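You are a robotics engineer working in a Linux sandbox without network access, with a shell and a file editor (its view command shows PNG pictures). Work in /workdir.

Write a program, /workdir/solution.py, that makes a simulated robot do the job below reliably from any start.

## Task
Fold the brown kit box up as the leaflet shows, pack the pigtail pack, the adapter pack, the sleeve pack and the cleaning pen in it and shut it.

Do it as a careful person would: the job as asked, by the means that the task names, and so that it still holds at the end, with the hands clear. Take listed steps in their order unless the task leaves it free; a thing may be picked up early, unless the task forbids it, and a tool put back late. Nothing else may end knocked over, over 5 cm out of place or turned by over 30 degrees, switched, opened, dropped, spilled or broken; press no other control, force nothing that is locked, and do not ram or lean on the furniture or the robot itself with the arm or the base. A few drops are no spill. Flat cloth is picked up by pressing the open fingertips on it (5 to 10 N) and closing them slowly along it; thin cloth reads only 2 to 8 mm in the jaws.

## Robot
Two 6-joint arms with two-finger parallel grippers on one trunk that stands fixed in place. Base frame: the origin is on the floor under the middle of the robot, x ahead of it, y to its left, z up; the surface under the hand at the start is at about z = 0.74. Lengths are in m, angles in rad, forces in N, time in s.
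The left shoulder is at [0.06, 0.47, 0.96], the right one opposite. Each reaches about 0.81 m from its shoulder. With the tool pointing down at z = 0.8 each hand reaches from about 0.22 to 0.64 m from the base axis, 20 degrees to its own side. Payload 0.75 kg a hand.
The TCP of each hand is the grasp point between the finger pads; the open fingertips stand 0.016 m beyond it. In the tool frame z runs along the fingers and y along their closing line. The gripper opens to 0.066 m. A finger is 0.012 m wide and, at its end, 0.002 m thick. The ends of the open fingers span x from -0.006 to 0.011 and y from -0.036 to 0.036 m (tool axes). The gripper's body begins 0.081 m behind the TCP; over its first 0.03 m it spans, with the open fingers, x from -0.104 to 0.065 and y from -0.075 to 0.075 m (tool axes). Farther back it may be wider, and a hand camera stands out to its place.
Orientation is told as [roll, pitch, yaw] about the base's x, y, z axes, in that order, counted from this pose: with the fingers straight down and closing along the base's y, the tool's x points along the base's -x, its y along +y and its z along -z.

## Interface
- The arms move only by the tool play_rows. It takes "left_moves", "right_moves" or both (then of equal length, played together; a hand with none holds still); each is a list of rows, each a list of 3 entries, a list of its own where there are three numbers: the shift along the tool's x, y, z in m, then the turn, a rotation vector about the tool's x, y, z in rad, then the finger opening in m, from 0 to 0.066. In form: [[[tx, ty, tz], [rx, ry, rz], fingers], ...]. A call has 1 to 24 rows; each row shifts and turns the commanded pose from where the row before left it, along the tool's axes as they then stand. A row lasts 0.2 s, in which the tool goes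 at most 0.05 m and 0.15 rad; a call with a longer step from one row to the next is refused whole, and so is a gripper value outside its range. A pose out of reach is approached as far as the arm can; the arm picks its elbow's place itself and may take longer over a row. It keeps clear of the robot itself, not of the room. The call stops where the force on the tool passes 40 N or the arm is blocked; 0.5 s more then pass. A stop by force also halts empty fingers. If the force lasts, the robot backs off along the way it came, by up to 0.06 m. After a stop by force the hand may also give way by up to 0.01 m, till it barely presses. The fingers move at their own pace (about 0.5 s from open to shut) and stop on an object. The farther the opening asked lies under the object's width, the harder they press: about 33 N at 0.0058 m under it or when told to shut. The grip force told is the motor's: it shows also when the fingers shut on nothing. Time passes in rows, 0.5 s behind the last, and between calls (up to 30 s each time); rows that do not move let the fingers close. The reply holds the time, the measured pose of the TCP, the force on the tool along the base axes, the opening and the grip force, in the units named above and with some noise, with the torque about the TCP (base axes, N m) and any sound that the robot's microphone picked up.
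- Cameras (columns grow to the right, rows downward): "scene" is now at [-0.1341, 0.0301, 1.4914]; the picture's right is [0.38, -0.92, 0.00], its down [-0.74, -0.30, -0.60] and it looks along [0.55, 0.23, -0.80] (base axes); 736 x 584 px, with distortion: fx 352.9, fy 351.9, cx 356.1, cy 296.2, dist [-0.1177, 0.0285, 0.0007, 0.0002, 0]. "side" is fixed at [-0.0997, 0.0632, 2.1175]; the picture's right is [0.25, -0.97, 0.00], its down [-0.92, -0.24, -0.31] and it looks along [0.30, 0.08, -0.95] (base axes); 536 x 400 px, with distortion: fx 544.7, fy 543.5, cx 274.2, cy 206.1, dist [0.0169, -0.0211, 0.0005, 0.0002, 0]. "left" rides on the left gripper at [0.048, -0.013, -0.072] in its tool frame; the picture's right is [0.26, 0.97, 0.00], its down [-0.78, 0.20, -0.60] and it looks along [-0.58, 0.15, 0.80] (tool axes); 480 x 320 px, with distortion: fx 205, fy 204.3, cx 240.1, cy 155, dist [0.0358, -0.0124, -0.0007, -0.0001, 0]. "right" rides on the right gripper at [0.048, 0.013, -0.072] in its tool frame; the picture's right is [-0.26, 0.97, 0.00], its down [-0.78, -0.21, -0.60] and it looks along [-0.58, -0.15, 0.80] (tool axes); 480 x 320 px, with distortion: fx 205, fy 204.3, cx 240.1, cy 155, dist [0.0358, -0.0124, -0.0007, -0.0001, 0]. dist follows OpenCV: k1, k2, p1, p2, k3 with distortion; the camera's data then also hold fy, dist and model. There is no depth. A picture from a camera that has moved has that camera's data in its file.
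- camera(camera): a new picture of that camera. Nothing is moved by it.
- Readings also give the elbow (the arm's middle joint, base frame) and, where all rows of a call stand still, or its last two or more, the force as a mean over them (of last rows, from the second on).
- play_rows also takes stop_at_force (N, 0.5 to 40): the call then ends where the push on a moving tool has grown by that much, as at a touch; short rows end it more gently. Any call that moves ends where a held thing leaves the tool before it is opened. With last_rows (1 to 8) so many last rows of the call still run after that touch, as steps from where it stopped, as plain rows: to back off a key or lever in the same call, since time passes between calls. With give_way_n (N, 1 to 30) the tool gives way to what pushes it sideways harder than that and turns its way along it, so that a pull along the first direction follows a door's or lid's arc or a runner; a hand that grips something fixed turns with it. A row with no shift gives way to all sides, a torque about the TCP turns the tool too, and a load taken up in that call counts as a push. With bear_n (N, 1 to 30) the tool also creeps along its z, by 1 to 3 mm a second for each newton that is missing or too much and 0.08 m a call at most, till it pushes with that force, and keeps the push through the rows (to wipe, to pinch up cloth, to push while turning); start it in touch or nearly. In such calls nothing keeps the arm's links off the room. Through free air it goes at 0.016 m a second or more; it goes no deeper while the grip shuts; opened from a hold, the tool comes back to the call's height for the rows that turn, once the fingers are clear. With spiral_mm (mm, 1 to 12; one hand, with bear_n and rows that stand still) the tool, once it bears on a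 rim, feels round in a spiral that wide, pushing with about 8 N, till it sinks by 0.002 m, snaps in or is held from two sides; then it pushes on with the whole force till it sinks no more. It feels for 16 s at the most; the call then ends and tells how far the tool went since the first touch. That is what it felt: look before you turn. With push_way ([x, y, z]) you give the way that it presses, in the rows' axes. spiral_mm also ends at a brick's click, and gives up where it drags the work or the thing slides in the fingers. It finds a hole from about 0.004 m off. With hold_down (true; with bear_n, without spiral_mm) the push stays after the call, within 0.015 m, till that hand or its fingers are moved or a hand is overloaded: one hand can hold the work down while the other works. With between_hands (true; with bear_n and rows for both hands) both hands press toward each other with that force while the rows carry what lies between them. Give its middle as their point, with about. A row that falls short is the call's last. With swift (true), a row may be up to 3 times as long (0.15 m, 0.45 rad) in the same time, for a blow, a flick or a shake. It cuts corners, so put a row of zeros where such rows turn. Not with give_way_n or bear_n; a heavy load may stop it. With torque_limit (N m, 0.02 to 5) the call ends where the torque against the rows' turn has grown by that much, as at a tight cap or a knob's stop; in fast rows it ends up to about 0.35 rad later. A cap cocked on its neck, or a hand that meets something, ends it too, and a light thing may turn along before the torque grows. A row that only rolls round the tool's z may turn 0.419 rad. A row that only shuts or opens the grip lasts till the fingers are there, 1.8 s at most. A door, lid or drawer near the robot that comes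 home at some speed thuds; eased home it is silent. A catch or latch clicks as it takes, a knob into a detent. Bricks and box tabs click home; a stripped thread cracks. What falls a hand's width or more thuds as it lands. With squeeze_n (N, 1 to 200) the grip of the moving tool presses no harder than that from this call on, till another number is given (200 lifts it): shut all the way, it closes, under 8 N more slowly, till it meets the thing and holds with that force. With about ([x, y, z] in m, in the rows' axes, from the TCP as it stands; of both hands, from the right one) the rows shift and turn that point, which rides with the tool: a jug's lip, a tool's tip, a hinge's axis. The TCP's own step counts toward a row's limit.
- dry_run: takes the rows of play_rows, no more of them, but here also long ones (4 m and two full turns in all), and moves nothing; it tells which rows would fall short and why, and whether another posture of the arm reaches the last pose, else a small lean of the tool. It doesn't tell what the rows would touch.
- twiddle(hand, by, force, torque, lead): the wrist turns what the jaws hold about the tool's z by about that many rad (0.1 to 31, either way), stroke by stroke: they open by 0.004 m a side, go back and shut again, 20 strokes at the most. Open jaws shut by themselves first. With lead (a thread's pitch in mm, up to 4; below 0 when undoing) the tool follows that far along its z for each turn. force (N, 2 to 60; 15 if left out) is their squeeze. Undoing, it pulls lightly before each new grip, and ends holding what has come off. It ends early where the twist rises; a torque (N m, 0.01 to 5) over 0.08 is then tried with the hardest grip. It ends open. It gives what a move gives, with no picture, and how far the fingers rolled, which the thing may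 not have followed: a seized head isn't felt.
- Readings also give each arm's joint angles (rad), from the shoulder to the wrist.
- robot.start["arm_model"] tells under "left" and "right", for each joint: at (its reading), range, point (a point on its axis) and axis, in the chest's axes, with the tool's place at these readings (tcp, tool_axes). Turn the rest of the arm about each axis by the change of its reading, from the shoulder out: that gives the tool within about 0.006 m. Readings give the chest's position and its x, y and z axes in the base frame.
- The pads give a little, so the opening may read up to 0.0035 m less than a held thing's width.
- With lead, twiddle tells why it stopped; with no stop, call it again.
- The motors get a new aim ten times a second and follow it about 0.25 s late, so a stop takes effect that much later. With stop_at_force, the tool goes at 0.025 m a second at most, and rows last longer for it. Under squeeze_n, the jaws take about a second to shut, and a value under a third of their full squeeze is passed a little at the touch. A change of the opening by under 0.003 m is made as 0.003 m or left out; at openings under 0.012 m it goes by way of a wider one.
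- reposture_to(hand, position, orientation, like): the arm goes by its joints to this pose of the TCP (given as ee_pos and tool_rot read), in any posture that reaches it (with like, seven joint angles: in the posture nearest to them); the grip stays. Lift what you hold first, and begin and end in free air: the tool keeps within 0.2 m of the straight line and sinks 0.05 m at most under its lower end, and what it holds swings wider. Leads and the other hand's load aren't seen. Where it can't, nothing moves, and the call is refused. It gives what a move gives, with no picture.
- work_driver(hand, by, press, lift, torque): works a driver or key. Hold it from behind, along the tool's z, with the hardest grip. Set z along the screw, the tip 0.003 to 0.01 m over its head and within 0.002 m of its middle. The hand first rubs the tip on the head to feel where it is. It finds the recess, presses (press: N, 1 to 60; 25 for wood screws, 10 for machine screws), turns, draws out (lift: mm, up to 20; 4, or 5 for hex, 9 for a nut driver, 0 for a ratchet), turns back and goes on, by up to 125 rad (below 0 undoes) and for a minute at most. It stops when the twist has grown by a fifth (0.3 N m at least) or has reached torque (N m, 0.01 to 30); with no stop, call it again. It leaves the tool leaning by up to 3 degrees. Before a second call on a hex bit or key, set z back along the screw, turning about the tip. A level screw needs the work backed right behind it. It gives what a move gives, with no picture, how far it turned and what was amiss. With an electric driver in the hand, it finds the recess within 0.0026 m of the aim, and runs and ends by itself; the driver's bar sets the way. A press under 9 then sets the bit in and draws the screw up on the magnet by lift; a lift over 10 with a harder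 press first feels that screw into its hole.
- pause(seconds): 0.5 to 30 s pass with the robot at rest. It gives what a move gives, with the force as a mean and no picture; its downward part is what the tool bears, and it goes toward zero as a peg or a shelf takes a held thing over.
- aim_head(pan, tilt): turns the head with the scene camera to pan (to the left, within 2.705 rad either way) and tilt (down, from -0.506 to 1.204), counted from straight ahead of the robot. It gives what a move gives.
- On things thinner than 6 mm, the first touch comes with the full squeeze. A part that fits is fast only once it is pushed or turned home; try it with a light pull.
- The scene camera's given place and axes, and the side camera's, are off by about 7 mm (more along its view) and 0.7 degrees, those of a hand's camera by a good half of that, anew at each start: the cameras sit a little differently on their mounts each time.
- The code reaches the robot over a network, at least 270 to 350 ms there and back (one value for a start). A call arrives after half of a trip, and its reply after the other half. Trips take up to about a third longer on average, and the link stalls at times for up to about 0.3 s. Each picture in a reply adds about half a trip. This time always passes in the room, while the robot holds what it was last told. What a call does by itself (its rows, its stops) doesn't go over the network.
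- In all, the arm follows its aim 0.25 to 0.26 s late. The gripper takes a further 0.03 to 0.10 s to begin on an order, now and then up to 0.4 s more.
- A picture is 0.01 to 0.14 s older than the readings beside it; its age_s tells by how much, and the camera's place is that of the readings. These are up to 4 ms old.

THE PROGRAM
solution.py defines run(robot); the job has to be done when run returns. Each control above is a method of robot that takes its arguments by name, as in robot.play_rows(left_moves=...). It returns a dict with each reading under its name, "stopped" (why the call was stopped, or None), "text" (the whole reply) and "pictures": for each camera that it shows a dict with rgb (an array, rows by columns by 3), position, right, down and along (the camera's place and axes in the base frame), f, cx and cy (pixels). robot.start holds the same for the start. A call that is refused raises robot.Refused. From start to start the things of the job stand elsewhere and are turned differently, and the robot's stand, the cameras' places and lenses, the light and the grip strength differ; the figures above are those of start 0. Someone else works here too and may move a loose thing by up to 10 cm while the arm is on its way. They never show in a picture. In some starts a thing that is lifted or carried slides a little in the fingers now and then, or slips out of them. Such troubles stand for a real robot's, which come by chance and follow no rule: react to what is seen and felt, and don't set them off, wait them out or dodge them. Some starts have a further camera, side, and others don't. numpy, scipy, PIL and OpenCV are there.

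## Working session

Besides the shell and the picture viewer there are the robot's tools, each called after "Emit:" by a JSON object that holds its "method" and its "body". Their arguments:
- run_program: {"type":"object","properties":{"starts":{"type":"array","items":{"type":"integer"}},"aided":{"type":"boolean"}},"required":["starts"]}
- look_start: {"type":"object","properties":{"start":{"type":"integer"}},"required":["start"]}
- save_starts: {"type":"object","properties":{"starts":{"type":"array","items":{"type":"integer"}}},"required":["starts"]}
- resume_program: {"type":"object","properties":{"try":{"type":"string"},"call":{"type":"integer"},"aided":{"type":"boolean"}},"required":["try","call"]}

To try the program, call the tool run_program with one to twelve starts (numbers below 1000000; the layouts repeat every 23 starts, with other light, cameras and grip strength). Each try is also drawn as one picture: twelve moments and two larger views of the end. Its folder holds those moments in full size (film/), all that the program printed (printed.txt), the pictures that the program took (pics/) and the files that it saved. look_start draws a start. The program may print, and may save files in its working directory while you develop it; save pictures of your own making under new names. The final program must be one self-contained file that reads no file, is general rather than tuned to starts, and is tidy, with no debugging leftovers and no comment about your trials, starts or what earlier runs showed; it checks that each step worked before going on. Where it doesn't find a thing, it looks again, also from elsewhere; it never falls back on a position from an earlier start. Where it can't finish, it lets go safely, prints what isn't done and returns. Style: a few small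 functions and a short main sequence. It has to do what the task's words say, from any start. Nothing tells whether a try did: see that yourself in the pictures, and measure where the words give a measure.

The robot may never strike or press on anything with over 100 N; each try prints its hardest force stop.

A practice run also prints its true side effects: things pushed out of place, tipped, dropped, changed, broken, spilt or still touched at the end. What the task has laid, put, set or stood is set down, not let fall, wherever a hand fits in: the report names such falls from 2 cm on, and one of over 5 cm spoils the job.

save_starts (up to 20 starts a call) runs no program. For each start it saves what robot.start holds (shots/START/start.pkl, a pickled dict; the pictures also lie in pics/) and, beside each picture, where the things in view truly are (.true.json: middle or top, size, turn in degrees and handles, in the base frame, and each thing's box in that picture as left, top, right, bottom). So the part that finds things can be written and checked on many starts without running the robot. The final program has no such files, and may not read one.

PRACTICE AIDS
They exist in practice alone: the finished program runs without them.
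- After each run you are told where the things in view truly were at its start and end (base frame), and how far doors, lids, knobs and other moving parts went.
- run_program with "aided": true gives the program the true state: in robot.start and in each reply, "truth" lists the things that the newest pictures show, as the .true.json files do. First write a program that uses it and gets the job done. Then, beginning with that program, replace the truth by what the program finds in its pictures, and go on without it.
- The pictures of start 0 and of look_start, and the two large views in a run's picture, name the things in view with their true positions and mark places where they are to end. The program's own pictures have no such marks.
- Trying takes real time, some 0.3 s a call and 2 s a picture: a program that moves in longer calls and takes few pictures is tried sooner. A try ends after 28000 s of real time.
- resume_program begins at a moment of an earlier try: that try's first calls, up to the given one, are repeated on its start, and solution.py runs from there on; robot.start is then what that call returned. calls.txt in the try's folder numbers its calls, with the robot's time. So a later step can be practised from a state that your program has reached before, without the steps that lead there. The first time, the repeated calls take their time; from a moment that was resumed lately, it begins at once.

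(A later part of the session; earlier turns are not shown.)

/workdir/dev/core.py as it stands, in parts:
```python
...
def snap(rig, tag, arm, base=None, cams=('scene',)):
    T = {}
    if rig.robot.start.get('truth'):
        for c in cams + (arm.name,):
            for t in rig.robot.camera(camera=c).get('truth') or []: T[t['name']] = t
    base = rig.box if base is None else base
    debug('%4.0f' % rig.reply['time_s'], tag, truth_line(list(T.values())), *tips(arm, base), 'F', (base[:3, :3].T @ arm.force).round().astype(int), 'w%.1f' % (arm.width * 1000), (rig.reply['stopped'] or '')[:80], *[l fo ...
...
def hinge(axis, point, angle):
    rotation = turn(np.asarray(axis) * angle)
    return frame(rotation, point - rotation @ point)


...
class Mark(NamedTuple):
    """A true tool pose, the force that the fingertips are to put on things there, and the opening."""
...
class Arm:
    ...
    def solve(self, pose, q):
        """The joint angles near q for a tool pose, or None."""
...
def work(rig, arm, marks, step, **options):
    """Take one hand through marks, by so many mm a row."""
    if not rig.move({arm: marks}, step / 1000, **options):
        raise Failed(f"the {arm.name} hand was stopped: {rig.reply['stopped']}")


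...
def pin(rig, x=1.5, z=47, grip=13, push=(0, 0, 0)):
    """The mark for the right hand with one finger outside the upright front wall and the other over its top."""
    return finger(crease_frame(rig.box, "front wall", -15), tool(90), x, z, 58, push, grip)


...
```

```bash
cd /workdir; cat src/30_view.py src/40_blank.py; cat mk.py; cat dev/l; ls runs | tail -20; nproc
```

```text
# ---------------------------------------------------------------- pictures

def camera_pose(picture):
    axes = np.transpose([picture["right"], picture["down"], picture["along"]])
    return frame(turn(turn_of(axes)), picture["position"])


def sample(image, pixels, outside=0.0):
    return map_coordinates(image, [pixels[..., 1], pixels[..., 0]], order=1, cval=outside)


class View:
    """A picture, its camera's pose, how brown each pixel is and where the black robot hides the view."""

    def __init__(self, picture, pose, arm=None):
        self.rgb, self.pose, self.arm = picture["rgb"], pose, arm
        self.q = arm.q if arm else None
        self.focus = np.array([picture["f"], picture["fy"]])
        self.centre = np.array([picture["cx"], picture["cy"]])
        self.dist = np.array(picture["dist"], float)
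        self.colour = cv2.GaussianBlur(self.rgb.astype(np.float32), (0, 0), 0.7)
        red, _, blue = self.colour.transpose(2, 0, 1)
        self.brown = (red - blue) / (red + blue + 12)
        self.red = np.ascontiguousarray(red)
        light = self.colour.max(2)
        dark = ((light < 0.4 * np.percentile(light, 85)) & (self.brown < 0.2) | (light < 22)).astype(np.uint8)
        dark = cv2.morphologyEx(dark, cv2.MORPH_OPEN, np.ones((5, 5), np.uint8))
        self.hidden = cv2.dilate(dark, np.ones((5, 5), np.uint8)).astype(np.float32)

    def project(self, points, pose=None):
        pose = self.pose if pose is None else pose
        local = (points - pose[:3, 3]) @ pose[:3, :3]
        flat = local[..., :2] / np.maximum(local[..., 2:], 1e-3)
        r2 = np.minimum((flat ** 2).sum(-1, keepdims=True), 3)
        tangential = 2 * flat * (flat @ self.dist[[3, 2]])[..., None] + r2 * self.dist[[3, 2]]
        return (flat * (1 + self.dist[0] * r2 + self.dist[1] * r2 ** 2) + tangential) * self.focus + self.centre


def peak(response, offsets, least):
    """For each row of responses: whether it has a clear peak, and at which offset."""
    k = np.clip(response.argmax(1), 1, len(offsets) - 2)
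    before, top, after = (response[np.arange(len(k)), k + i] for i in (-1, 0, 1))
    finer = np.clip((before - after) / np.minimum(2 * (before - 2 * top + after), -1e-6), -1, 1)
    clear = (top > least) & (np.minimum(before, after) > 0) & (top >= np.maximum(before, after))
    return clear, offsets[k] + finer * (offsets[1] - offsets[0])


# ---------------------------------------------------------------- the flat blank

# Half of the blank's outline in mm: x across the box, y from the front wall to the lid, from the floor's middle.
OUTLINE = np.array([(0, -201.5), (34, -201.5), (34, -204.3), (68, -204.3), (68, -201.5), (87, -201.5), (89, -147),
                    (133, -147), (143, -127), (143, -88), (144.7, -88), (144.7, 88), (143, 88), (143, 127),
                    (133, 147), (93, 147), (88.5, 150), (98, 154), (108, 162), (118, 175), (130.5, 200),
                    (130.5, 295), (88, 308), (84, 316), (72, 362.5), (0, 362.5)]) / 1000
OUTLINE = np.vstack([OUTLINE, OUTLINE[-2:0:-1] * (-1, 1)])
FINGER_CORNERS = np.array([(0.006, -0.0335, TIP), (0.006, 0.0335, TIP)])


def along_outline(corners, gap=0.004):
    """Points on a polygon's sides, and the sides' outward normals."""
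    points, normals = [], []
    for a, b in zip(corners, np.roll(corners, -1, 0)):
        way = unit(b - a)
        for s in np.arange(0.003, np.linalg.norm(b - a) - 0.0025, gap):
            points.append((*(a + s * way), 0))
            normals.append((way[1], -way[0], 0))
    return np.array(points), np.array(normals)


RIM, RIM_OUT = along_outline(OUTLINE)
CUTS = np.array([(s * 0.093, t * y, CARD, 1, 0, 0) for s in (1, -1) for t in (1, -1) for y in np.arange(0.094, 0.142, 0.004)]
                + [(s * x, -0.0846, CARD, 0, 1, 0) for s in (1, -1) for x in np.arange(0.036, 0.066, 0.0025)])


def cross_lines(view, pose, points, normals):
    """Where edge points show, the unit normals of the edges there, and the pixels in a mm across them."""
    pixels = view.project(points, pose)
    way = unit(view.project(points + np.cross(Z, normals) / 1000, pose) - pixels)
    across = way[:, ::-1] * (1, -1)
    scale = ((view.project(points + normals / 1000, pose) - pixels) * across).sum(1)
    return pixels, across * np.sign(scale)[:, None], np.abs(scale)


def match_rim(view, pose, reach):
    """Points of the blank's rim, where they truly show, and their normals; pose is the camera's over the blank."""
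    points = RIM + Z * 0.0025
    pixels, across, _ = cross_lines(view, pose, points, RIM_OUT)
    offsets = np.arange(-reach, reach + 0.1, 0.5)
    line, side = pixels[:, None] + offsets[:, None] * across[:, None], 1.5 * across[:, None]
    step = sample(view.brown, line - side) - sample(view.brown, line + side)
    step[sample(view.hidden, line - side, 1) + sample(view.hidden, line + side, 1) > 0] = 0
    clear, offset = peak(step, offsets, 0.06)
    return np.c_[points, pixels + offset[:, None] * across, across][clear]


def match_cuts(view, pose, reach):
    """The same for the slits and slots, which show as dark lines."""
    pixels, across, scale = cross_lines(view, pose, CUTS[:, :3], CUTS[:, 3:])
    offsets = np.arange(-reach, reach + 0.1, 0.5)
    line = pixels[:, None] + offsets[:, None] * across[:, None]
    near, far = ((width[:, None] * across)[:, None] for width in (1.2 * scale, 2 * scale + 2))
    middle = sum(sample(view.red, line + k * near) for k in (-1, 0, 1)) / 3
    dip = 1 - middle / (np.minimum(sample(view.red, line - far), sample(view.red, line + far)) + 1)
    dip[sample(view.hidden, line - far, 1) + sample(view.hidden, line + far, 1) > 0] = 0
    clear, offset = peak(dip, offsets, 0.1)
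    return np.c_[CUTS[:, :3], pixels + offset[:, None] * across, across][clear]


def misses(view, pose, matches):
    return ((view.project(matches[:, :3], pose) - matches[:, 3:5]) * matches[:, 5:]).sum(1)


def rim_score(view, pose):
    inner, outer = (view.project(RIM[::3] + k * RIM_OUT[::3], pose) for k in (-0.007, 0.007))
    seen = sample(view.hidden, inner, 1) + sample(view.hidden, outer, 1) == 0
    return (np.clip(sample(view.brown, inner) - sample(view.brown, outer), -0.15, 0.15) * seen).sum()


def fit_camera(view, pose, reaches):
    """The camera's pose over the flat blank, how well each part of it is known, and the number of points that fit."""
    first = pose
    for reach in reaches:
        matches = np.vstack([match_rim(view, pose, reach), match_cuts(view, pose, reach)])
        done = between(first, pose)
        fit = least_squares(lambda x: np.r_[misses(view, pose @ nudge(x), matches), 20 * (x + done)], np.zeros(6),
                            loss="soft_l1" if reach > 5 else "cauchy", f_scale=max(reach / 6, 0.5))
        pose = pose @ nudge(fit.x)
    return pose, fit.jac.T @ fit.jac, int((np.abs(fit.fun[:-6]) < 1).sum())


def finger_corners(views):
    """The pixels of the open fingertips' corners: the fingers are what is dark in all of a hand's pictures."""
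    light = np.max([view.rgb.mean(2) for view in views], 0).astype(np.float32)
    light = cv2.resize(light, None, fx=4, fy=4, interpolation=cv2.INTER_CUBIC)
    found = []
    for corner in FINGER_CORNERS:
        origin = (4 * views[0].project(corner, views[0].arm.mount)).astype(int) - 130
        window = light[origin[1]:origin[1] + 260, origin[0]:origin[0] + 260]
        low, high = np.percentile(window, [2, 60])
        dark = cv2.morphologyEx((window < 0.6 * low + 0.4 * high).astype(np.uint8), cv2.MORPH_OPEN, np.ones((3, 3)))
        pixels = (np.argwhere(dark)[:, ::-1] + origin + 0.5) / 4 - 0.5
        found.append(pixels[np.argmax(pixels @ (-0.6 * np.sign(corner[1]), -0.8))])
    return np.array(found)


def calibrate(rig, head, views):
    """Fit the joints' offsets, the cameras' mounts and the blank's place to pictures of the blank. Tells whether they fit."""
    tips = {arm: finger_corners([v for v in views if v.arm is arm]) for arm in rig.arms}
    first = {arm: next(v for v in views if v.arm is arm) for arm in rig.arms}
    spread = np.r_[[1] * 3, [0.012] * 3, 0.005, 0.005, 0.01, np.tile(np.r_[[0.05] * 6, [0.006] * 3, 0.002, 0.002, 0.005], 2)]

    def unpack(x):
        parts = {arm: (p[:6], arm.mount @ nudge(p[6:])) for arm, p in zip(rig.arms, x[9:].reshape(2, 12))}
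        return rig.box @ frame(turn(Z * x[2]), (x[0], x[1], 0)), nudge(x[3:9]), parts

    def cameras(x):
        box, head_error, parts = unpack(x)
        poses = [head.pose @ head_error] + [v.arm.chain(v.q + parts[v.arm][0])[0] @ parts[v.arm][1] for v in views]
        return [np.linalg.solve(box, pose) for pose in poses]

    def residuals(x):
        parts = unpack(x)[2]
        return np.concatenate([weight @ between(pose, camera) for (pose, weight), camera in zip(fits, cameras(x))]
                              + [2 * (first[a].project(FINGER_CORNERS, parts[a][1]) - tips[a]).ravel() for a in rig.arms]
                              + [x / spread])

    x = np.zeros(len(spread))
    turns = [nudge(np.radians([a, b, c, 0, 0, 0])) for a in np.arange(-9, 9.1, 1.5) for b in np.arange(-9, 9.1, 1.5) for c in range(-8, 9, 4)]
    for attempt in range(3):
        fits, counts = [], []
        for view, pose in zip([head] + views, cameras(x)):
            if attempt == 0 and view.arm:
                pose = max((pose @ t for t in turns), key=lambda p: rim_score(view, p))
            pose, information, count = fit_camera(view, pose, (12, 8, 5, 3, 2) if attempt < 2 else (5, 3, 2))
            play = np.repeat([0.005, 0.0015] if view.arm else [0.0005, 0.0005], 3)
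            fits.append((pose, np.linalg.inv(np.linalg.cholesky(np.linalg.inv(information) + np.diag(play ** 2)))))
            counts.append(count)
        fit = least_squares(residuals, x, x_scale=np.minimum(spread, 0.02), loss="cauchy" if attempt else "soft_l1", f_scale=2.5, max_nfev=25)
        x = fit.x
        debug("calibration", counts, "rms", np.sqrt(np.mean(fit.fun ** 2)).round(2), np.abs(fit.fun).max().round(1))
    debug(x[3:9].round(4), x[9:].reshape(2, 12).round(4))
    if min(np.median([n for n, v in zip(counts[1:], views) if v.arm is arm]) for arm in rig.arms) < 80:
        return False
    rig.box, rig.head_error, parts = unpack(x)
    for arm, (offset, mount) in parts.items():
        arm.offset, arm.mount = offset, mount
    return True
#!/usr/bin/env python3
"""mk.py [first [final [run]]]: a development build of solution.py that runs these steps, from the run's saved state; mk.py final: the clean build;
mk.py dev/eN.py run step: an experiment from a saved state"""
import sys,glob,base64,zlib,pickle,re
a=sys.argv[1:]
def records(f):
    out=[]; f=open(f,'rb')
    try:
        while 1: out.append(pickle.load(f))
    except EOFError: return out
def blob(run,step):
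    d=glob.glob('/workdir/runs/%s*'%run)[0]
    if step[0].isdigit():
        saved=[pickle.load(open(f,'rb')) for f in glob.glob(d+'/*.pkl') if not f.endswith(('moves.pkl','looks.pkl','survey.pkl'))]
        m=[m for m in records(d+'/moves.pkl') if m['t']<=float(step)+.05][-1]; t=m['t']
        saved=sorted((r for r in saved if r['rest']['reply']['time_s']<=t),key=lambda r:r['rest']['reply']['time_s'])
        r=saved[-1] if saved else pickle.loads(zlib.decompress(base64.b64decode(re.search(r"BLOB='(.*)'",open(d+'/solution.py').read()).group(1))))
        r['rest'].update(m.get('rest') or dict(box=m['box'],folds=records(d+'/looks.pkl')[-1]['folds'])); r['rest']['reply']['time_s']=t
        for arm in r['arms']:
            s=m['arms'][arm['name']]; arm.update({k:v for k,v in s.items() if k!='pose'})
            if 'bend' not in s: arm['width']=arm['grip']=float(re.search(arm['name']+'_grip_width: (.*)',m['text']).group(1))
    else: r=pickle.load(open(f'{d}/{step}.pkl','rb'))
    r['rest']['heard']=''; t=r['rest']['reply']['time_s']; r['rest']['reply']['pictures']={}
    print(d.split('/')[-1],[l.strip() for l in open(d+'/calls.txt') if ' %s s'%t in l][:2])
    return '\nBLOB=%r\n'%base64.b64encode(zlib.compress(pickle.dumps(r))).decode()
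if a[:1]==['final']:
    s=''.join(open(f).read() for f in sorted(glob.glob('/workdir/src/[1-8]*.py')))
    s=re.sub(r'(?m)^( *)return snap\(.*\n',r'\1return\n',s)
    s=re.sub(r'(?m)^ *(snap|debug|keep|log|log_look|things|save_rig)\(.*\n','',s)
else:
    s=''.join(open(f).read() for f in sorted(glob.glob('/workdir/src/[0-8]*.py')))
    open('/workdir/dev/core.py','w').write(s)
    if a and a[0].endswith('.py'):
        s+=blob(a[1],a[2])+open('/workdir/dev/h.py').read()+open(a[0]).read()
    else:
        s+='\nFIRST,FINAL=%r,%r\n'%((a+['survey'])[0],a[1] if len(a)>1 else 'shut')+(blob(a[2],a[0]) if len(a)>2 else '')+open('/workdir/dev/go.py').read()
open('/workdir/solution.py','w').write(s); compile(s,'s','exec')
#!/bin/bash
# l RUN [pattern]: the log, without the routine lines
for d in /workdir/runs/$1*; do echo "## $(basename $d)"; grep -v "^   [cas]\|^   pig\|^   pressed\|^station\|^saved\|^calibration\|^\[\|^ \[\|^leaflet\|^blocking \[\] " $d/log.txt | awk '!/^located/ || /[A-Za-z]=|\{.+\}/' | cut -c1-165 | grep "${2:-.}"; done
090_start12
091_start12
092_start12
093_start0
094_start13
095_start0
096_start0
097_start0
098_start23
098_start29
098_start36
099_start36
100_start36
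101_start24
101_start26
101_start48
102_start47
102_start49
102_start51
102_start52
2
```

```bash
cd /workdir; for r in 102_start47 102_start49 102_start51 101_start48; do dev/l $r | sed -n '/ears/,/rolled/p'; done; cat dev/go.py dev/h.py
```

```text
===== fold_ears
 280 ear [0.364 0.193 -1] LFe=117 Ls=76 [-67 -77  36] [-113  -70   36] F [ 5 -8 -3] w46.4 
located [0.362 0.193] -1.4 {} [168, 168] [0.364 0.193 -1] LFe=62 Ls=67
 296 ear [0.364 0.193 -1] RFe=117 Rs=73 [ 64 -78  38] [110 -71  38] F [ 9 -9 -3] w46.4 
located [0.362 0.192] -1.4 {} [242, 242] [0.364 0.193 -1] RFe=62 Rs=64
 313 ear [0.367 0.192 -2] LBe=171 Ls=81 [-95  53  28] [-84  53  28] F [-1  4  2] w11.2 
located [0.366 0.192] -2.3 {} [216, 216] [0.368 0.192 -2] LBe=93 Ls=70
 331 ear [0.364 0.192 -1] RBe=172 Rs=76 [98 60 30] [87 60 30] F [-8  7  4] w11.5 
 341 ears [0.364 0.193 -1] RBe=94 Rs=68 [101  59  74] [72 59 74] F [-2  1 -3] w29.5 
===== lock_front
 366 seated gf 5.3 shift -5.2 [0.358 0.192 -1] [52  1 -2] [-7  0  5] F [ 5  4 -4] w58.7 
 370 lifted gf 3.3 [0.358 0.198 -1] IW=15 WT=33 FW=5 [26  1 47] [-31   0  53] F [18 -6  3] w57.2 
 373 set [0.358 0.198 -1] IW=-0 WT=12 FW=-0 [67  3 13] [11  4 18] F [-1  1  2] w55.8 
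 390 under gf 1.1 [0.357 0.196 -1] IW=5 WT=21 [25  4  7] [-10   4  51] F [ 7 -4  2] w56.2 
 394 root gf 0.6 [0.357 0.196 -1] WT=116 LFe=69 RFe=69 [-16 -23  27] [-51 -24  71] F [13 -5  7] w55.8 
 402 creased [0.357 0.196 -1] WT=62 IW=1 RFe=62 LFe=62 [  19 -127    3] F [-1 -2 24] w0.0 
located [0.356 0.196] -1.4 {'wall top': 61, 'inner wall': 3} [242, 242, 242, 242] [0.357 0.196 -1]
 431 seated gf 6.0 shift -0.8 [0.351 0.188 -2] WT=65 [55 -2  1] [ 4 -3 30] F [11  1 -2] w58.7 
 434 lifted gf 1.8 [0.351 0.188 -2] FW=46 LFe=66 Ls=64 RFe=66 Rs=63 [31 -3 48] [-17  -4  77] F [11 -4  0] w56.5 
 438 set [0.351 0.188 -2] WT=58 FW=20 LFe=62 RFe=62 [93  2 14] [44  2 42] F [-1  0  2] w56.2 
 446 pinned [0.351 0.187 -2] WT=55 FW=90 IW=-2 LFe=110 RFe=110 [-12 -93  46] [-12 -85  59] F [ 1  0 13] w14.8 
 460 side [0.351 0.187 -2] WT=61 Ls=88 LFe=90 RFe=113 [-12 -94  45] [-12 -86  57] F [ 1 -1 13] w15.1 
 470 side [0.350 0.188 -2] WT=81 FW=87 Rs=88 RFe=89 [-13 -95  43] [-13 -87  56] F [ 0 -1 11] w14.8 
 481 64 [0.352 0.185 -4] WT=97 IW=54 [19 -4 33] [-23  -4  16] F [-7 -7  4] w45.0 
 487 eased -3.4 gf 6.4 [0.350 0.182 -4] FW=90 IW=64 [  39 -105   32] [ 40 -76  20] F [-5  4  6] w30.6 
 492 pressed [0.352 0.184 -5] WT=94 [-15 -89  54] [-15 -85  60] F [ -3 -10  34] w7.6 
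 499 eased 1.9 gf 3.8 [0.351 0.184 -5] [  39 -105   32] [ 40 -77  20] F [ 0 -1  6] w30.2 
   STOP 503.2 stopped in row 11 (right hand): the force on the tool passed its limit at 50 N (the readings are from after the stop); the commanded pose is now the me
 507 pressed [0.354 0.187 -6] [-16 -96  39] [-16 -86  54] F [-3 -3 26] w18.0 
 514 eased 3.0 gf 17.7 [0.353 0.189 -5] IW=68 [  41 -102   34] [ 43 -76  23] F [ 7 -6  0] w28.4 
 519 pressed [0.353 0.190 -5] [-27 -91  38] [-27 -81  54] F [-1 -1 28] w18.4 
 535 rolled [0.365 0.213 -4] Ls=71 IW=36 LFe=73 Rs=71 WT=58 [-106  152  320] [-89 184 320] F [ 0 -1 -4] w36.0 
===== fold_ears
 309 ear [0.357 0.198 0] LFe=117 Ls=79 [-66 -76  36] [-112  -69   36] F [ 5 -8 -3] w46.3 
located [0.363 0.193] 0.8 {} [162, 162] [0.357 0.198 0] LFe=63 Ls=70
 326 ear [0.357 0.198 0] RFe=118 Rs=75 [ 64 -77  37] [110 -70  36] F [ 11 -10  -2] w46.6 
located [0.364 0.192] 0.8 {} [243, 243] [0.357 0.198 0] RFe=63 Rs=68
 344 ear [0.358 0.198 0] LBe=170 Ls=79 [-98  54  27] [-85  54  27] F [-3  5  3] w13.2 
located [0.364 0.192] 0.7 {} [212, 212] [0.358 0.198 0] LBe=93 Ls=71
 363 ear [0.355 0.198 1] RBe=171 Rs=82 [96 55 26] [84 55 26] F [-3  3  0] w11.8 
 373 ears [0.355 0.198 1] RBe=95 Rs=70 [102  59  71] [73 59 71] F [ 1 -1 -5] w29.6 
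===== lock_front
 400 seated gf 7.2 shift -2.0 [0.351 0.196 1] [55  2  0] [-4  1  6] F [16  0 -1] w58.9 
 403 lifted gf 3.8 [0.351 0.198 1] IW=16 WT=36 [32  3 46] [-24   2  52] F [18 -6  5] w57.1 
 406 set [0.351 0.198 1] IW=3 WT=14 [70  0  9] [14  0 13] F [ 3 -1  2] w55.9 
located [0.356 0.192] 1.4 {} [204, 205] [0.351 0.198 1] WT=11
 424 under gf 0.8 [0.351 0.197 1] WT=18 [25  2  6] [-10   2  50] F [ 6 -5  3] w56.1 
 428 root gf 0.9 [0.351 0.197 1] IW=9 WT=111 LFe=66 RFe=66 [-15 -20  24] [-49 -22  69] F [15 -6  7] w56.4 
 436 creased [0.351 0.197 1] WT=60 IW=4 RFe=63 LFe=63 [  19 -127    4] F [ 1 -1 23] w0.0 
located [0.358 0.191] 1.8 {'wall top': 64, 'inner wall': 2} [174, 173, 224, 223] [0.351 0.197 1]
 466 seated gf 4.9 shift -2.3 [0.348 0.189 1] [53 -4  2] [ 3 -5 31] F [12 -1  0] w58.0 
 470 lifted gf 1.3 [0.348 0.189 1] FW=52 LFe=69 Ls=65 RFe=69 Rs=64 [32 -4 42] [-17  -5  71] F [ 9 -3 -3] w56.7 
 474 set [0.348 0.189 1] WT=54 FW=19 LFe=63 RFe=63 [94  0 11] [45  0 39] F [-1 -1  2] w56.0 
 483 pinned [0.348 0.190 1] IW=11 WT=109 FW=25 LFe=90 RFe=90 Ls=71 Rs=69 [ -14 -102   39] [-16 -68  96] F [ -9 -19  30] w66.1 
 497 side [0.348 0.191 1] Ls=88 LFe=83 [ -16 -114    9] [-17 -83  52] F [ 0 -2  6] w53.0 
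 508 side [0.347 0.191 1] WT=111 Rs=88 RFe=84 [ -17 -113    9] [-17 -83  52] F [-1 -3  6] w53.0 
 520 64 [0.347 0.191 1] FW=21 [27 -7 38] [-14  -6  21] F [-5 -5  8] w45.1 
 528 eased -16.4 gf 8.7 [0.347 0.191 1 tilt 5] IW=7 RFe=77 LFe=79 Rs=84 Ls=82 BW=4 [  41 -108   52] [ 41 -79  38] F [ 3 -1  3] w32.4 
   STOP 532.3 stopped in row 8 (left hand): the held thing left the tool; the commanded pose is now the measured one
FAILED the right hand was stopped: stopped in row 8 (left hand): the held thing left the tool; the commanded pose is now the measured one ecent call last):
  File "solution.py", line 1669, in run
    step(rig)
    ~~~~^^^^^
  File "solution.py", line 1313, in lock_front
    if not click_in(rig):
           ~~~~~~~~^^^^^
  File "solution.py", line 1292, in click_in
    work(rig, right, [pin(rig, grip=20, push=(-3, 0, 0)), pin(rig, push=(-3, 0, -force))], 5, wait=2)
    ~~~~^^^^^^^^^^^^^^^^^^^^^^^^^^^^^^^^^^^^^^^^^^^^^^^^^^^^^^^^^^^^^^^^^^^^^^^^^^^^^^^^^^^^^^^^^^^^^
  File "solution.py", line 963, in work
    raise Failed(f"the {arm.name} hand was stopped: {rig.reply['stopped']}")
<run_path>.Failed: the right hand was stopped: stopped in row 8 (left hand): the held thing left the tool; the commanded pose is now the measured one
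===== fold_ears
 302 ear [0.357 0.197 -1] LFe=119 Ls=81 [-67 -76  38] [-113  -69   37] F [ 3 -7 -1] w46.5 
located [0.363 0.195] -1.1 {} [179, 179] [0.357 0.197 -1] LFe=63 Ls=70
 318 ear [0.357 0.197 -1] RFe=120 Rs=72 [ 64 -76  37] [110 -70  37] F [ 8 -8 -4] w46.2 
located [0.363 0.194] -1.2 {} [232, 232] [0.357 0.197 -1] RFe=65 Rs=66
 336 ear [0.359 0.197 -2] LBe=168 Ls=81 [-97  55  27] [-84  55  27] F [-3  4  3] w12.9 
located [0.365 0.194] -1.5 {} [214, 214] [0.359 0.197 -2] LBe=91 Ls=72
 355 ear [0.357 0.197 -1] RBe=172 Rs=81 [96 54 26] [85 54 26] F [-4  3  2] w11.1 
 366 ears [0.357 0.197 -1] RBe=95 Rs=68 [104  60  72] [73 60 72] F [ 3 -1 -4] w31.2 
===== lock_front
 391 seated gf 5.0 shift -5.8 [0.352 0.196 -1] [50  1  0] [-7  1  6] F [11  1 -2] w57.6 
 395 lifted gf 4.9 [0.352 0.204 -1] IW=14 WT=15 FW=9 [30  2 42] [-27   1  48] F [22 -7  3] w57.6 
 398 set [0.352 0.204 -1] IW=-1 WT=0 FW=0 [70  1  9] [14  1 13] F [-2  0  2] w56.1 
   STOP 415.1 stopped in row 12 (right hand): the force on the tool passed its limit at 40 N (the readings are from after the stop); the commanded pose is now the me
FAILED the right hand was stopped: stopped in row 12 (right hand): the force on the tool passed its limit at 40 N (the readings are from after the stop); the command
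  File "solution.py", line 1307, in lock_front
    crease_wall_top(rig)
    ~~~~~~~~~~~~~~~^^^^^
  File "solution.py", line 1218, in crease_wall_top
    bend_root(rig)
    ~~~~~~~~~^^^^^
  File "solution.py", line 1236, in bend_root
    work(rig, right, [mark(66, 4), mark(40, 4), mark(22, 7)], 8)
    ~~~~^^^^^^^^^^^^^^^^^^^^^^^^^^^^^^^^^^^^^^^^^^^^^^^^^^^^^^^^
  File "solution.py", line 963, in work
    raise Failed(f"the {arm.name} hand was stopped: {rig.reply['stopped']}")
<run_path>.Failed: the right hand was stopped: stopped in row 12 (right hand): the force on the tool passed its limit at 40 N (the readings are from after the stop);
===== fold_ears
 286 ear [0.363 0.195 -1] LFe=119 Ls=74 [-67 -75  35] [-112  -68   35] F [ 4 -8 -3] w46.2 
located [0.364 0.196] -0.7 {} [172, 172] [0.363 0.195 -1] LFe=63 Ls=67
 303 ear [0.363 0.195 -1] RFe=119 Rs=73 [ 64 -78  36] [109 -71  36] F [ 8 -8 -3] w46.0 
located [0.364 0.195] -0.8 {} [234, 234] [0.363 0.195 -1] RFe=64 Rs=66
 321 ear [0.365 0.194 -1] LBe=171 Ls=83 [-98  52  28] [-84  52  28] F [-4  5  2] w13.6 
located [0.367 0.195] -1.4 {} [221, 221] [0.366 0.194 -2] LBe=93 Ls=70
 340 ear [0.361 0.194 0] RBe=172 Rs=77 [97 54 30] [84 54 30] F [-6  5  2] w12.6 
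 350 ears [0.361 0.194 0] RBe=96 Rs=68 [102  59  74] [73 59 74] F [ 3 -1 -4] w29.7 
===== lock_front
 376 seated gf 7.4 shift -1.3 [0.361 0.190 0] [55  0 -2] [-3  0  4] F [14  0 -3] w58.0 
 380 lifted gf 2.8 [0.361 0.194 1] IW=15 WT=39 [28  2 47] [-29   1  53] F [19 -7  4] w56.6 
 383 set [0.361 0.193 1] IW=1 WT=16 [68  2 13] [12  2 18] F [-2  2  3] w55.7 
 400 under gf 0.5 [0.360 0.192 1] IW=5 WT=23 [23  3  7] [-12   3  51] F [ 7 -3  4] w55.9 
 404 root gf 2.0 [0.360 0.192 1] IW=9 WT=115 LFe=69 RFe=69 [-15 -18  25] [-49 -19  69] F [16 -5  8] w56.1 
 413 creased [0.360 0.192 1] WT=62 IW=3 RFe=64 LFe=64 [  20 -126    2] F [ 0  0 27] w0.0 
 442 seated gf 6.5 shift -2.7 [0.357 0.188 0] FW=4 [52  2  2] [ 3  2 30] F [14 -1  0] w57.5 
 445 lifted gf 1.2 [0.357 0.189 0] FW=58 LFe=73 Ls=64 RFe=73 Rs=63 [27 -5 44] [-21  -6  73] F [11 -5 -1] w56.1 
 449 set [0.357 0.188 0] WT=55 FW=20 LFe=63 RFe=64 [93  1 12] [44  1 39] F [ 1 -1  3] w55.7 
 458 pinned [0.357 0.188 0] WT=51 FW=93 IW=-0 LFe=112 RFe=113 Ls=66 [-14 -91  45] [-14 -83  57] F [ 0 -1 12] w14.0 
 473 side [0.358 0.189 0] WT=62 Ls=88 LFe=90 Rs=66 [-13 -91  44] [-13 -84  56] F [ 1  0 12] w14.0 
 483 side [0.357 0.189 0] WT=80 FW=89 Rs=88 RFe=92 [-13 -92  43] [-13 -84  55] F [ 1 -1 12] w14.3 
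 494 64 [0.359 0.187 -1] WT=97 RFe=90 IW=59 [19 -2 34] [-22  -2  18] F [-8 -7  5] w44.2 
 502 eased -4.6 gf 11.7 [0.358 0.188 -2] WT=72 IW=108 [ 42 -97  28] [ 42 -81  22] F [-2  3  3] w16.8 
 506 pressed [0.358 0.188 -2] WT=83 IW=98 [-23 -88  40] [-24 -79  54] F [ 0 -1 24] w16.1  heard: click, click
 521 rolled [0.359 0.187 -2] WT=90 [-108  158  322] [-90 190 321] F [ 0 -2 -4] w36.1 
def run(robot):
    import traceback
    rig = load_rig(robot, BLOB) if 'BLOB' in globals() else Rig(robot)
    names = [step.__name__ for _, step in STEPS]
    try:
        for name, step in STEPS[names.index(FIRST):names.index(FINAL) + 1]:
            debug('=====', step.__name__); save_rig(rig, step.__name__)
            step(rig)
        save_rig(rig, 'end'); print('done')
    except (Failed, robot.Refused) as e:
        debug('FAILED', e, traceback.format_exc()[-700:]); print('FAILED in', step.__name__, str(e)[:200]); withdraw(rig)
    except Exception:
        debug(traceback.format_exc()); print(traceback.format_exc()[-600:])
def run(robot):
    import traceback
    rig=load_rig(robot,BLOB)
    try: trial(rig,*rig.arms)
    except (Failed, robot.Refused) as e: debug('FAILED',e, traceback.format_exc()[-500:]); print('FAILED',e)
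```

```bash
cd /workdir; cat dev/grip.py; python3 dev/grip.py 102_start47 445 520; python3 dev/grip.py 101_start48 455 510; cat dev/e49.py
```

```text
import pickle,glob,sys,re,numpy as np
np.set_printoptions(suppress=True,precision=1,linewidth=200)
f=open(glob.glob('/workdir/runs/%s*'%sys.argv[1])[0]+'/moves.pkl','rb'); M=[]
try:
    while 1: M.append(pickle.load(f))
except EOFError: pass
for m in M:
    if float(sys.argv[2])<=m['t']<=float(sys.argv[3]):
        for n in m['n']:
            s=n[:-6]; a=m['arms'][s]; g=lambda k: re.search(s+'_'+k+': (.*)',m['text']).group(1)
            print(m['t'],s[0],m['n'][n],m['options'],'w',g('grip_width'),'gf',g('grip_force'),'F',a['force'],'T',g('ft_torque'),'dq',1000*(a['q']-a['aim']),'p',1000*(a['pose'][:3,3]-m['box'][:3,3]))
446.2 r 10 {} w 0.0148 gf 4.8 F [ 1.  -0.5 13. ] T [0.28, 0.1, 0.11] dq [  3.5  -2.3  -4.5  -6.6 -23.9  22.2] p [ -16.3 -102.9   61.6]
450.3 l 11 {} w 0.0 gf 15.7 F [ 3.6 -2.7 -5.9] T [0.09, -0.16, 0.14] dq [ 4.1 -2.3 -4.8  6.7  5.1  3.7] p [ 6.8 22.1 33.1]
451.5 l 2 {} w 0.0 gf 16.0 F [-0.1  0.  -4.7] T [0.04, -0.12, 0.16] dq [ 3.1 -7.3  4.7  3.6 -3.5  9.2] p [  5.3  24.7 101.5]
455.0 l 13 {} w 0.0659 gf 0.1 F [ 2.3 -2.2  0. ] T [0.04, 0.21, 0.0] dq [ -1.1  -5.8  -4.4   7.    4.6 -10.4] p [-89.3  35.9 104.4]
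456.7 l 4 {} w 0.0659 gf 0.1 F [ 2.2 -1.7  3.4] T [0.02, 0.14, -0.11] dq [ 2.5 -7.1  2.   3.9  4.5 -5.4] p [-91.5  36.8  40.3]
458.7 l 4 {} w 0.0022 gf 19.8 F [1.  0.2 7.1] T [-0.06, 0.21, -0.04] dq [ 7.5 -4.5  4.  -4.5 -2.4  8.1] p [-92.2  37.   39. ]
460.4 l 3 {'squeeze_n': 200} w 0.0302 gf 0.1 F [-0.9  0.   2.6] T [0.0, -0.03, 0.06] dq [ 4.1 -4.4  5.   6.6 -3.  -4.8] p [-91.8  37.3  39. ]
462.7 l 2 {} w 0.0302 gf 0.0 F [-1.3  0.4 -4.2] T [-0.07, -0.09, 0.07] dq [ 5.  -4.8  5.1  2.8 -4.7  3. ] p [-91.9  37.  101.9]
464.7 l 6 {} w 0.0659 gf 0.0 F [-6.6  2.8  1.5] T [-0.09, -0.12, 0.09] dq [ 1.4 -5.2 11.9  9.9 -5.9 -3. ] p [ 89.7  30.6 101. ]
466.4 l 4 {} w 0.0659 gf 0.0 F [ 1.3 -0.8  3. ] T [0.07, 0.14, -0.09] dq [ 2.1 -7.3  2.1  5.3  4.1  5.7] p [91.6 29.6 41.4]
468.4 l 4 {} w 0.0022 gf 19.9 F [-2.2  1.1  6.2] T [-0.2, -0.08, 0.02] dq [-2.  -5.9  5.3 14.   0.  -3.2] p [91.8 30.6 40.3]
470.1 l 3 {'squeeze_n': 200} w 0.0302 gf 0.0 F [0.3 0.  2.3] T [-0.08, 0.09, 0.0] dq [-2.4 -5.3  5.1  9.6  0.2 -0.4] p [92.  31.3 40. ]
472.6 l 3 {} w 0.0302 gf 0.0 F [-0.5 -0.3 -5.6] T [-0.05, -0.15, 0.08] dq [-3.7 -1.4 -3.8  7.1 10.3 -4.2] p [ 92.6  31.4 118.3]
476.0 l 13 {} w 0.0583 gf 0.0 F [ 0.9 -0.3  3. ] T [0.09, 0.13, -0.13] dq [-2.2 -5.2  3.6  4.8  2.2  0.7] p [ 42.4 -62.1 116.4]
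477.1 l 1 {} w 0.0583 gf 0.1 F [ 1.8 -0.1  3.4] T [0.04, 0.1, -0.17] dq [-0.8 -4.4  4.2  8.2  3.5 -6. ] p [ 41.4 -62.7 106.6]
480.7 l 14 {} w 0.045 gf 0.5 F [-6.6  7.1  4.3] T [0.04, -0.07, 0.12] dq [12.3 -3.1  4.1  9.3 -7.5 -4.6] p [ 38.  -84.3  40.6]
483.6 r 5 {} w 0.0259 gf 0.1 F [ 5.   6.1 -7.3] T [0.18, 0.11, 0.1] dq [ -3.3  -7.3  -0.1 -15.2  -6.1  12.8] p [ -16.2 -106.4   72.9]
485.7 l 6 {} w 0.0292 gf 18.5 F [ 2.9 -2.6  7.9] T [0.51, 0.17, -0.31] dq [ 3.8 -0.5 -4.6  0.3  2.3 -9.4] p [ 36.3 -88.7  41.7]
487.4 l 2 {} w 0.0306 gf 6.4 F [-5.1  4.1  5.8] T [0.03, -0.2, 0.06] dq [ 1.1  0.2 -1.3 -5.9  1.8  6.6] p [ 36.2 -85.2  41.7]
491.5 r 11 {} w 0.0076 gf 0.1 F [ -3.2 -10.3  34.2] T [0.3, 0.18, 0.26] dq [ 13.2 -15.6  -1.7 -15.2 -40.7  20.3] p [ -18.9 -100.9   66.5]
495.8 r 9 {} w 0.0266 gf 0.1 F [ 3.2  6.  -5.9] T [0.03, 0.02, -0.08] dq [ 0.7 -3.3 -2.7 -4.7 -6.   2.4] p [ -17.7 -104.7   72. ]
497.4 l 4 {} w 0.0292 gf 18.5 F [-3.   0.7  1.6] T [0.42, -0.22, 0.02] dq [-0.6 -0.5 -0.9  0.2  5.3 -8.3] p [ 36.9 -83.5  41.7]
499.1 l 2 {} w 0.0302 gf 3.8 F [-0.5 -0.5  6.2] T [0.14, -0.04, -0.07] dq [-0.8  1.  -1.5  3.5  2.2 -6.9] p [ 36.9 -85.7  41.7]
503.2 r 12 {} w 0.0191 gf 0.1 F [-2.2 -5.3  5.3] T [-0.13, -0.02, -0.1] dq [ 16.7 -20.8  -7.6 -16.3 -40.8  39.1] p [-19.4 -97.7  71.8]
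504.7 l 2 {} w 0.0306 gf 4.2 F [ 4.8 -2.6  9.2] T [0.47, 0.16, -0.22] dq [-3.6 -2.1  3.9 -3.3 -5.7 -4.2] p [ 38.5 -83.4  41.6]
507.3 r 9 {} w 0.018 gf 10.5 F [-3.1 -2.5 26.1] T [0.62, 0.19, -0.09] dq [ 12.8  -1.7   5.3  -4.6 -43.   14. ] p [ -20.2 -104.5   56. ]
511.0 r 9 {} w 0.0256 gf 0.1 F [ 4.9  6.9 -7.3] T [-0.1, -0.04, -0.17] dq [ -3.5   0.5   0.8   2.8   2.5 -12.7] p [ -17.2 -106.4   69.9]
512.7 l 4 {} w 0.0292 gf 16.9 F [ 7.1 -5.6 -1. ] T [0.64, 0.23, -0.19] dq [ -1.8  -5.9   6.3   3.6  -1.6 -10.1] p [ 38.2 -82.3  43. ]
514.4 l 2 {} w 0.0284 gf 17.7 F [ 7.  -6.  -0.3] T [0.57, 0.05, -0.19] dq [ -1.9  -5.1   5.8  -0.6  -5.4 -10. ] p [ 38.8 -84.1  44.1]
519.3 r 12 {} w 0.0184 gf 10.5 F [-1.4 -0.5 28.4] T [0.58, 0.18, 0.19] dq [ 33.    0.4   7.5  22.3 -43.6 -20. ] p [-30.5 -99.   55.5]
457.7 r 10 {} w 0.014 gf 5.1 F [ 0.3 -1.3 11.7] T [0.41, 0.21, 0.12] dq [  6.6   5.  -12.8 -12.  -20.7  19.1] p [ -13.4 -101.3   60.2]
462.0 l 11 {} w 0.0 gf 26.2 F [ 4.8 -3.  -5.9] T [0.08, -0.19, 0.16] dq [  6.2  -3.6 -10.7  -6.    2.4  19.3] p [ 4.8 18.4 34.1]
463.3 l 2 {} w 0.0 gf 25.3 F [-0.2 -0.3 -4.5] T [0.01, -0.14, 0.12] dq [  5.7 -13.8  -1.9  -9.5   7.7  30.5] p [  1.4  20.4 105.1]
466.8 l 13 {} w 0.066 gf 0.1 F [ 3.7 -2.2 -0.3] T [0.06, 0.22, -0.02] dq [-0.3 -3.  -3.8  2.   5.5  2.1] p [-91.3  33.  103.2]
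468.8 l 4 {} w 0.066 gf 0.1 F [1.5 0.3 2.4] T [0.05, 0.23, -0.02] dq [ 2.5 -2.  -6.3 -9.4  7.6 14.5] p [-91.2  32.2  39.9]
470.9 l 4 {} w 0.0018 gf 33.2 F [-0.4 -0.5  3.4] T [-0.23, -0.05, -0.03] dq [ 5.2 -1.6 -3.1 -6.5  1.6  0.2] p [-91.9  32.2  39.4]
472.7 l 3 {'squeeze_n': 200} w 0.0299 gf 0.0 F [ 0.2 -0.6  1.7] T [-0.09, -0.07, 0.06] dq [  5.3  -1.7  -2.2 -11.2   0.6  11.3] p [-91.9  32.7  39.2]
475.3 l 2 {} w 0.0299 gf 0.1 F [-1.1 -0.4 -5.6] T [-0.09, -0.1, 0.07] dq [  5.5  -7.5 -11.7 -14.   14.6  23.3] p [-90.7  31.6 105.9]
477.6 l 6 {} w 0.0658 gf 0.0 F [-5.2  2.   0.5] T [0.03, -0.02, 0.01] dq [-2.8 -6.5 -4.   0.  12.9  5.6] p [ 91.5  35.6 105.3]
479.3 l 4 {} w 0.0658 gf 0.1 F [ 1.5 -0.4  2.8] T [0.11, 0.16, -0.09] dq [-1.4 -7.1 -3.5  1.2 14.2  9.7] p [91.3 34.6 42.4]
481.4 l 4 {} w 0.0021 gf 33.4 F [-0.3  2.   8.6] T [-0.29, 0.11, -0.09] dq [-3.2 -6.9 -0.6  6.1  7.3  3.6] p [91.8 35.  41.8]
483.1 l 3 {'squeeze_n': 200} w 0.0299 gf 0.0 F [0.9 0.  3.3] T [0.11, 0.19, -0.06] dq [-2.7 -5.5  5.  11.8  0.5 -1.9] p [90.7 34.9 40.1]
485.9 l 3 {} w 0.0299 gf 0.0 F [ 0.9 -0.8 -5.5] T [-0.05, -0.16, 0.05] dq [-2.6 -7.1  0.2 -0.2 10.7  7.8] p [ 90.5  36.2 119.5]
489.4 l 13 {} w 0.058 gf 0.0 F [1.  0.6 2.8] T [0.11, 0.14, -0.14] dq [ 1.2 -3.6 -2.6 -2.3  7.8 10.2] p [ 44.5 -61.7 116.9]
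490.6 l 1 {} w 0.058 gf 0.0 F [1.6 0.4 3.2] T [0.05, 0.16, -0.14] dq [ 1.3 -5.2 -2.9 -0.8 10.3 10.2] p [ 44.1 -62.1 108.4]
494.2 l 14 {} w 0.0442 gf 1.2 F [-6.7  7.7  4.9] T [0.05, -0.08, 0.09] dq [ 12.5   0.6 -10.3  -7.9   5.1  13.9] p [ 43.2 -83.4  41.6]
497.4 r 5 {} w 0.0258 gf 0.3 F [ 5.3  6.7 -7.6] T [-0.07, -0.08, -0.22] dq [ -3.5   7.8 -15.1 -15.7  -0.8  10.2] p [ -11.2 -105.1   69.3]
499.7 l 6 {} w 0.0159 gf 23.0 F [-4.2  2.9  3.8] T [0.45, -0.22, 0.01] dq [  5.6   1.4 -12.9  -7.3  10.   -0.8] p [ 42.5 -88.5  43.7]
501.7 l 3 {} w 0.0168 gf 11.7 F [-2.2  2.9  3. ] T [0.17, -0.01, 0.0] dq [-1.7  6.8 -4.2 -5.9  7.1  3.1] p [ 42.3 -82.5  41. ]
506.1 r 11 {} w 0.0161 gf 9.5 F [-0.1 -1.4 23.5] T [0.62, 0.24, 0.4] dq [ 26.    6.3  -5.9  -3.4 -32.4   3.5] p [-23.2 -98.1  56.5]
509.0 l 3 {'squeeze_n': 200} w 0.0361 gf 0.1 F [-4.6  5.1  1.9] T [-0.06, -0.15, 0.12] dq [  0.2   8.5  -7.5 -18.4   9.1  16.9] p [ 42.5 -82.3  40.6]
def trial(rig,L,R):
    import re
    for y in (-0.05,-0.22):
      for att in ((0,0,0),(90,0,0),(-90,0,0),(45,0,0),(0,20,180),(0,35,180),(90,20,180),(90,35,180),(45,25,180),(-10,38,80),(150,20,180)):
        out=[]
        for grip,z in ((0.066,0.746),(0.0,0.746),(0.0,0.70)):
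            if y<-.1 and z<.74: continue
            poses=[tip_at((0.33,y,0.9),tool(*att))]+[tip_at((x,y,z),tool(*att)) for x in np.linspace(0.30,0.168,23)]
            rows=[];c=R.command
            for p in poses:
                s=between(c,p); rows.append([s[3:].tolist(),s[:3].tolist(),grip]); c=p
            t=rig.robot.dry_run(right_moves=rows)['text']
            m=re.search(r'rows? (\d+)[^\n]*',t)
            if m and int(m.group(1))>1:
                k=int(m.group(1))-1; P=hand_points(poses[k],grip); low=P[P[:,2]<0.86]; j=low[:,0].argmin()
                sh=re.search(r'short by ([\d.]+)',t)
                out.append('tip %.3f near %s %s %s'%(place(poses[k],Z*TIP)[0],low[j][::2].round(3),sh and sh.group(1),'body' in m.group(0)))
            else: out.append(t[:120])
        debug(y,att,' | '.join(out))
    debug(t)
```

```bash
cd /workdir; cat > dev/e50.py <<'E'
def trial(rig,L,R):
    B=rig.box[:3,:3]
    snap(rig,'start',L)
    work(rig, R, [pin(rig), pin(rig, 7, 50, 26)], 5)
    snap(rig,'released',L)
    P=L.pose
    work(rig, L, [Mark(P, -2 * Z, 0.0)], 3, wait=3)
    snap(rig,'squeezed gf %.1f'%L.grip_force,L,cams=('scene','right'))
    P=L.pose
    for f in ((0,0,3),(0,0,7),(0,0,-4),(0,0,-10),(0,0,0)):
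        work(rig, L, [Mark(P, B@f, 0.0)], 3, wait=3)
        snap(rig,'push %s gf %.1f'%(f,L.grip_force),L)
    for lean in (-16,-10):
        Q=rig.box@hinge(X,np.linalg.solve(rig.box,P)[:3,3],np.radians(22+lean))@np.linalg.solve(rig.box,P)
        work(rig, L, [Mark(Q, B@(0,0,-2), 0.0)], 3, wait=3)
        snap(rig,'lean %s gf %.1f'%(lean,L.grip_force),L)
E
./mk.py dev/e50.py 102_start47 480.7
```

```text
102_start47 ['263 480.7 s play_rows']
```

Emit:
{"method": "resume_program", "body": {"try": "102_start47", "call": 263, "aided": true}}

```text
start 47: the program ran to its end; ended at 510 s after 30 calls; force stops 0; side effects: kit box front is still touched; kit box inner is still touched; picture: runs/103_start47/film.png
truly, at the start (base frame, m): brown kit box middle [0.419, 0.138, 0.741], turned -15.0 degrees; pigtail pack middle [0.556, -0.209, 0.75], turned 132.0 degrees; brown kit box inside top [0.42, 0.14, 0.743], turned -15.0 degrees; adapter pack middle [0.514, -0.115, 0.751], turned -15.0 degrees; sleeve pack middle [0.373, -0.144, 0.749], turned -89.0 degrees; cleaning pen middle [0.264, -0.143, 0.749], turned -105.0 degrees; brown kit box left side middle [0.305, 0.169, 0.741], turned to 0.0 degrees (shut 90.0, open 0.0); brown kit box left front ear middle [0.275, 0.055, 0.741], turned to -0.0 degrees (shut 90.0, open 0.0); brown kit box front wall middle [0.389, 0.024, 0.741], turned to -0.0 degrees (shut 90.0, open 0.0); brown kit box wall top middle [0.381, -0.005, 0.741], turned to -0.0 degrees (shut 90.0, open 0.0); brown kit box inner wall middle [0.374, -0.033, 0.741], turned to -0.0 degrees (shut 90.0, open 0.0); brown kit box left back ear middle [0.335, 0.282, 0.741], turned to 0.0 degrees (shut 90.0, open 0.0); brown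 kit box back wall middle [0.449, 0.253, 0.741], turned to -0.0 degrees (shut 90.0, open 0.0); brown kit box right side middle [0.534, 0.108, 0.741], turned to 0.0 degrees (shut 90.0, open 0.0); brown kit box right front ear middle [0.503, -0.005, 0.741], turned to -0.0 degrees (shut 90.0, open 0.0); brown kit box right back ear middle [0.563, 0.222, 0.741], turned to 0.0 degrees (shut 90.0, open 0.0)
truly, at the end (base frame, m): brown kit box middle [0.35, 0.186, 0.741], turned -4.0 degrees; pigtail pack middle [0.556, -0.209, 0.75], turned 132.0 degrees; brown kit box inside top [0.35, 0.187, 0.743], turned -4.0 degrees; adapter pack middle [0.514, -0.115, 0.751], turned -15.0 degrees; sleeve pack middle [0.373, -0.144, 0.749], turned -89.0 degrees; cleaning pen middle [0.264, -0.143, 0.749], turned -105.0 degrees; brown kit box right front ear middle [0.406, 0.093, 0.769], turned to 90.0 degrees (shut 90.0, open 0.0); brown kit box wall top middle [0.343, 0.098, 0.795], turned to 76.3 degrees (shut 90.0, open 0.0); brown kit box inner wall middle [0.343, 0.101, 0.77], turned to 104.0 degrees (shut 90.0, open 0.0); brown kit box front wall middle [0.343, 0.095, 0.768], turned to 90.5 degrees (shut 90.0, open 0.0); brown kit box left front ear middle [0.28, 0.103, 0.769], turned to 90.0 degrees (shut 90.0, open 0.0); brown kit box right side middle [0.442, 0.178, 0.768], turned to 88.7 degrees (shut 90.0, open 0.0); brown kit box left side middle [0.258, 0.193, 0.768], turned to 88.7 degrees (shut 90.0, open 0.0); brown kit box right back ear middle [0.419, 0.267, 0.769], turned to 93.8 degrees (shut 90.0, open 0.0); brown kit box left back ear middle [0.294, 0.277, 0.769], turned to 92.1 degrees (shut 90.0, open 0.0); brown kit box back wall middle [0.359, 0.304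, 0.741], turned to 0.0 degrees (shut 90.0, open 0.0)
truly, parts that move: brown kit box left side turns from 90 (shut) to 0 (open) degrees: 0 at the start, 0 to 128.5 on the way, 88.7 at the end; brown kit box left front ear turns from 90 (shut) to 0 (open) degrees: -0 at the start, -0 to 116.9 on the way, 90 at the end; brown kit box front wall turns from 90 (shut) to 0 (open) degrees: -0 at the start, -0.1 to 90.5 on the way, 90.5 at the end; brown kit box wall top turns from 90 (shut) to 0 (open) degrees: -0 at the start, -0.1 to 115.6 on the way, 76.3 at the end; brown kit box inner wall turns from 90 (shut) to 0 (open) degrees: -0 at the start, -2.6 to 107.3 on the way, 104 at the end; brown kit box left back ear turns from 90 (shut) to 0 (open) degrees: 0 at the start, 0 to 170.7 on the way, 92.1 at the end; brown kit box back wall turns from 90 (shut) to 0 (open) degrees: -0 at the start, -0.1 to 3.1 on the way, 0 at the end; brown kit box right side turns from 90 (shut) to 0 (open) degrees: 0 at the start, 0 to 124 on the way, 88.7 at the end
```

```bash
cd /workdir; dev/l 103; cd dev; ls ../runs/103_start47/pics | head -30
```

```text
## 103_start47
 481 start [0.352 0.185 -4] WT=97 RFe=90 FW=89 IW=54 LFe=90 Rs=90 Ls=90 RBe=94 LBe=92 [  41 -110   33] [ 41 -69  16] F [-7  7  4] w45.0 
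 484 released [0.352 0.181 -5] [  39 -112   33] [ 40 -71  16] F [-5  6  5] w44.6 
 487 squeezed gf 19.9 [0.350 0.182 -4] WT=88 IW=74 [  39 -107   31] [ 40 -80  20] F [ 3 -2  4] w29.2 
 490 push (0, 0, 3) gf 16.4 [0.352 0.179 -3 tilt 2] WT=80 IW=84 [  43 -108   39] [ 43 -85  29] F [-1  1 -3] w25.6 
 493 push (0, 0, 7) gf 19.3 [0.353 0.179 -3 tilt 3] WT=73 IW=107 BW=3 [  44 -106   41] [ 44 -93  35] F [ 2 -1 -3] w15.1 
 496 push (0, 0, -4) gf 20.5 [0.349 0.186 -5] WT=77 IW=104 BW=0 [  36 -104   31] [ 37 -90  25] F [ 3 -3  9] w15.8 
 499 push (0, 0, -10) gf 20.2 [0.349 0.186 -5] [  36 -104   31] [ 37 -89  25] F [ 0 -2 14] w16.2 
 503 push (0, 0, 0) gf 20.1 [0.351 0.184 -4 tilt 1] [  40 -104   35] [ 41 -90  29] F [-1  0 -3] w15.5 
 506 lean -16 gf 18.2 [0.350 0.186 -4] [  38 -102   31] [ 39 -89  27] F [-4  5  6] w13.3 
 509 lean -10 gf 13.0 [0.350 0.186 -4] [ 38 -99  29] [ 39 -88  27] F [-7  4  6] w10.8 
308_scene.json
308_scene.png
309_left.json
309_left.png
311_scene.json
311_scene.png
312_left.json
312_left.png
314_scene.json
314_scene.png
315_right.json
315_right.png
316_left.json
316_left.png
318_scene.json
318_scene.png
319_left.json
319_left.png
321_scene.json
321_scene.png
322_left.json
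322_left.png
324_scene.json
324_scene.png
325_left.json
325_left.png
327_scene.json
327_scene.png
328_left.json
328_left.png
```

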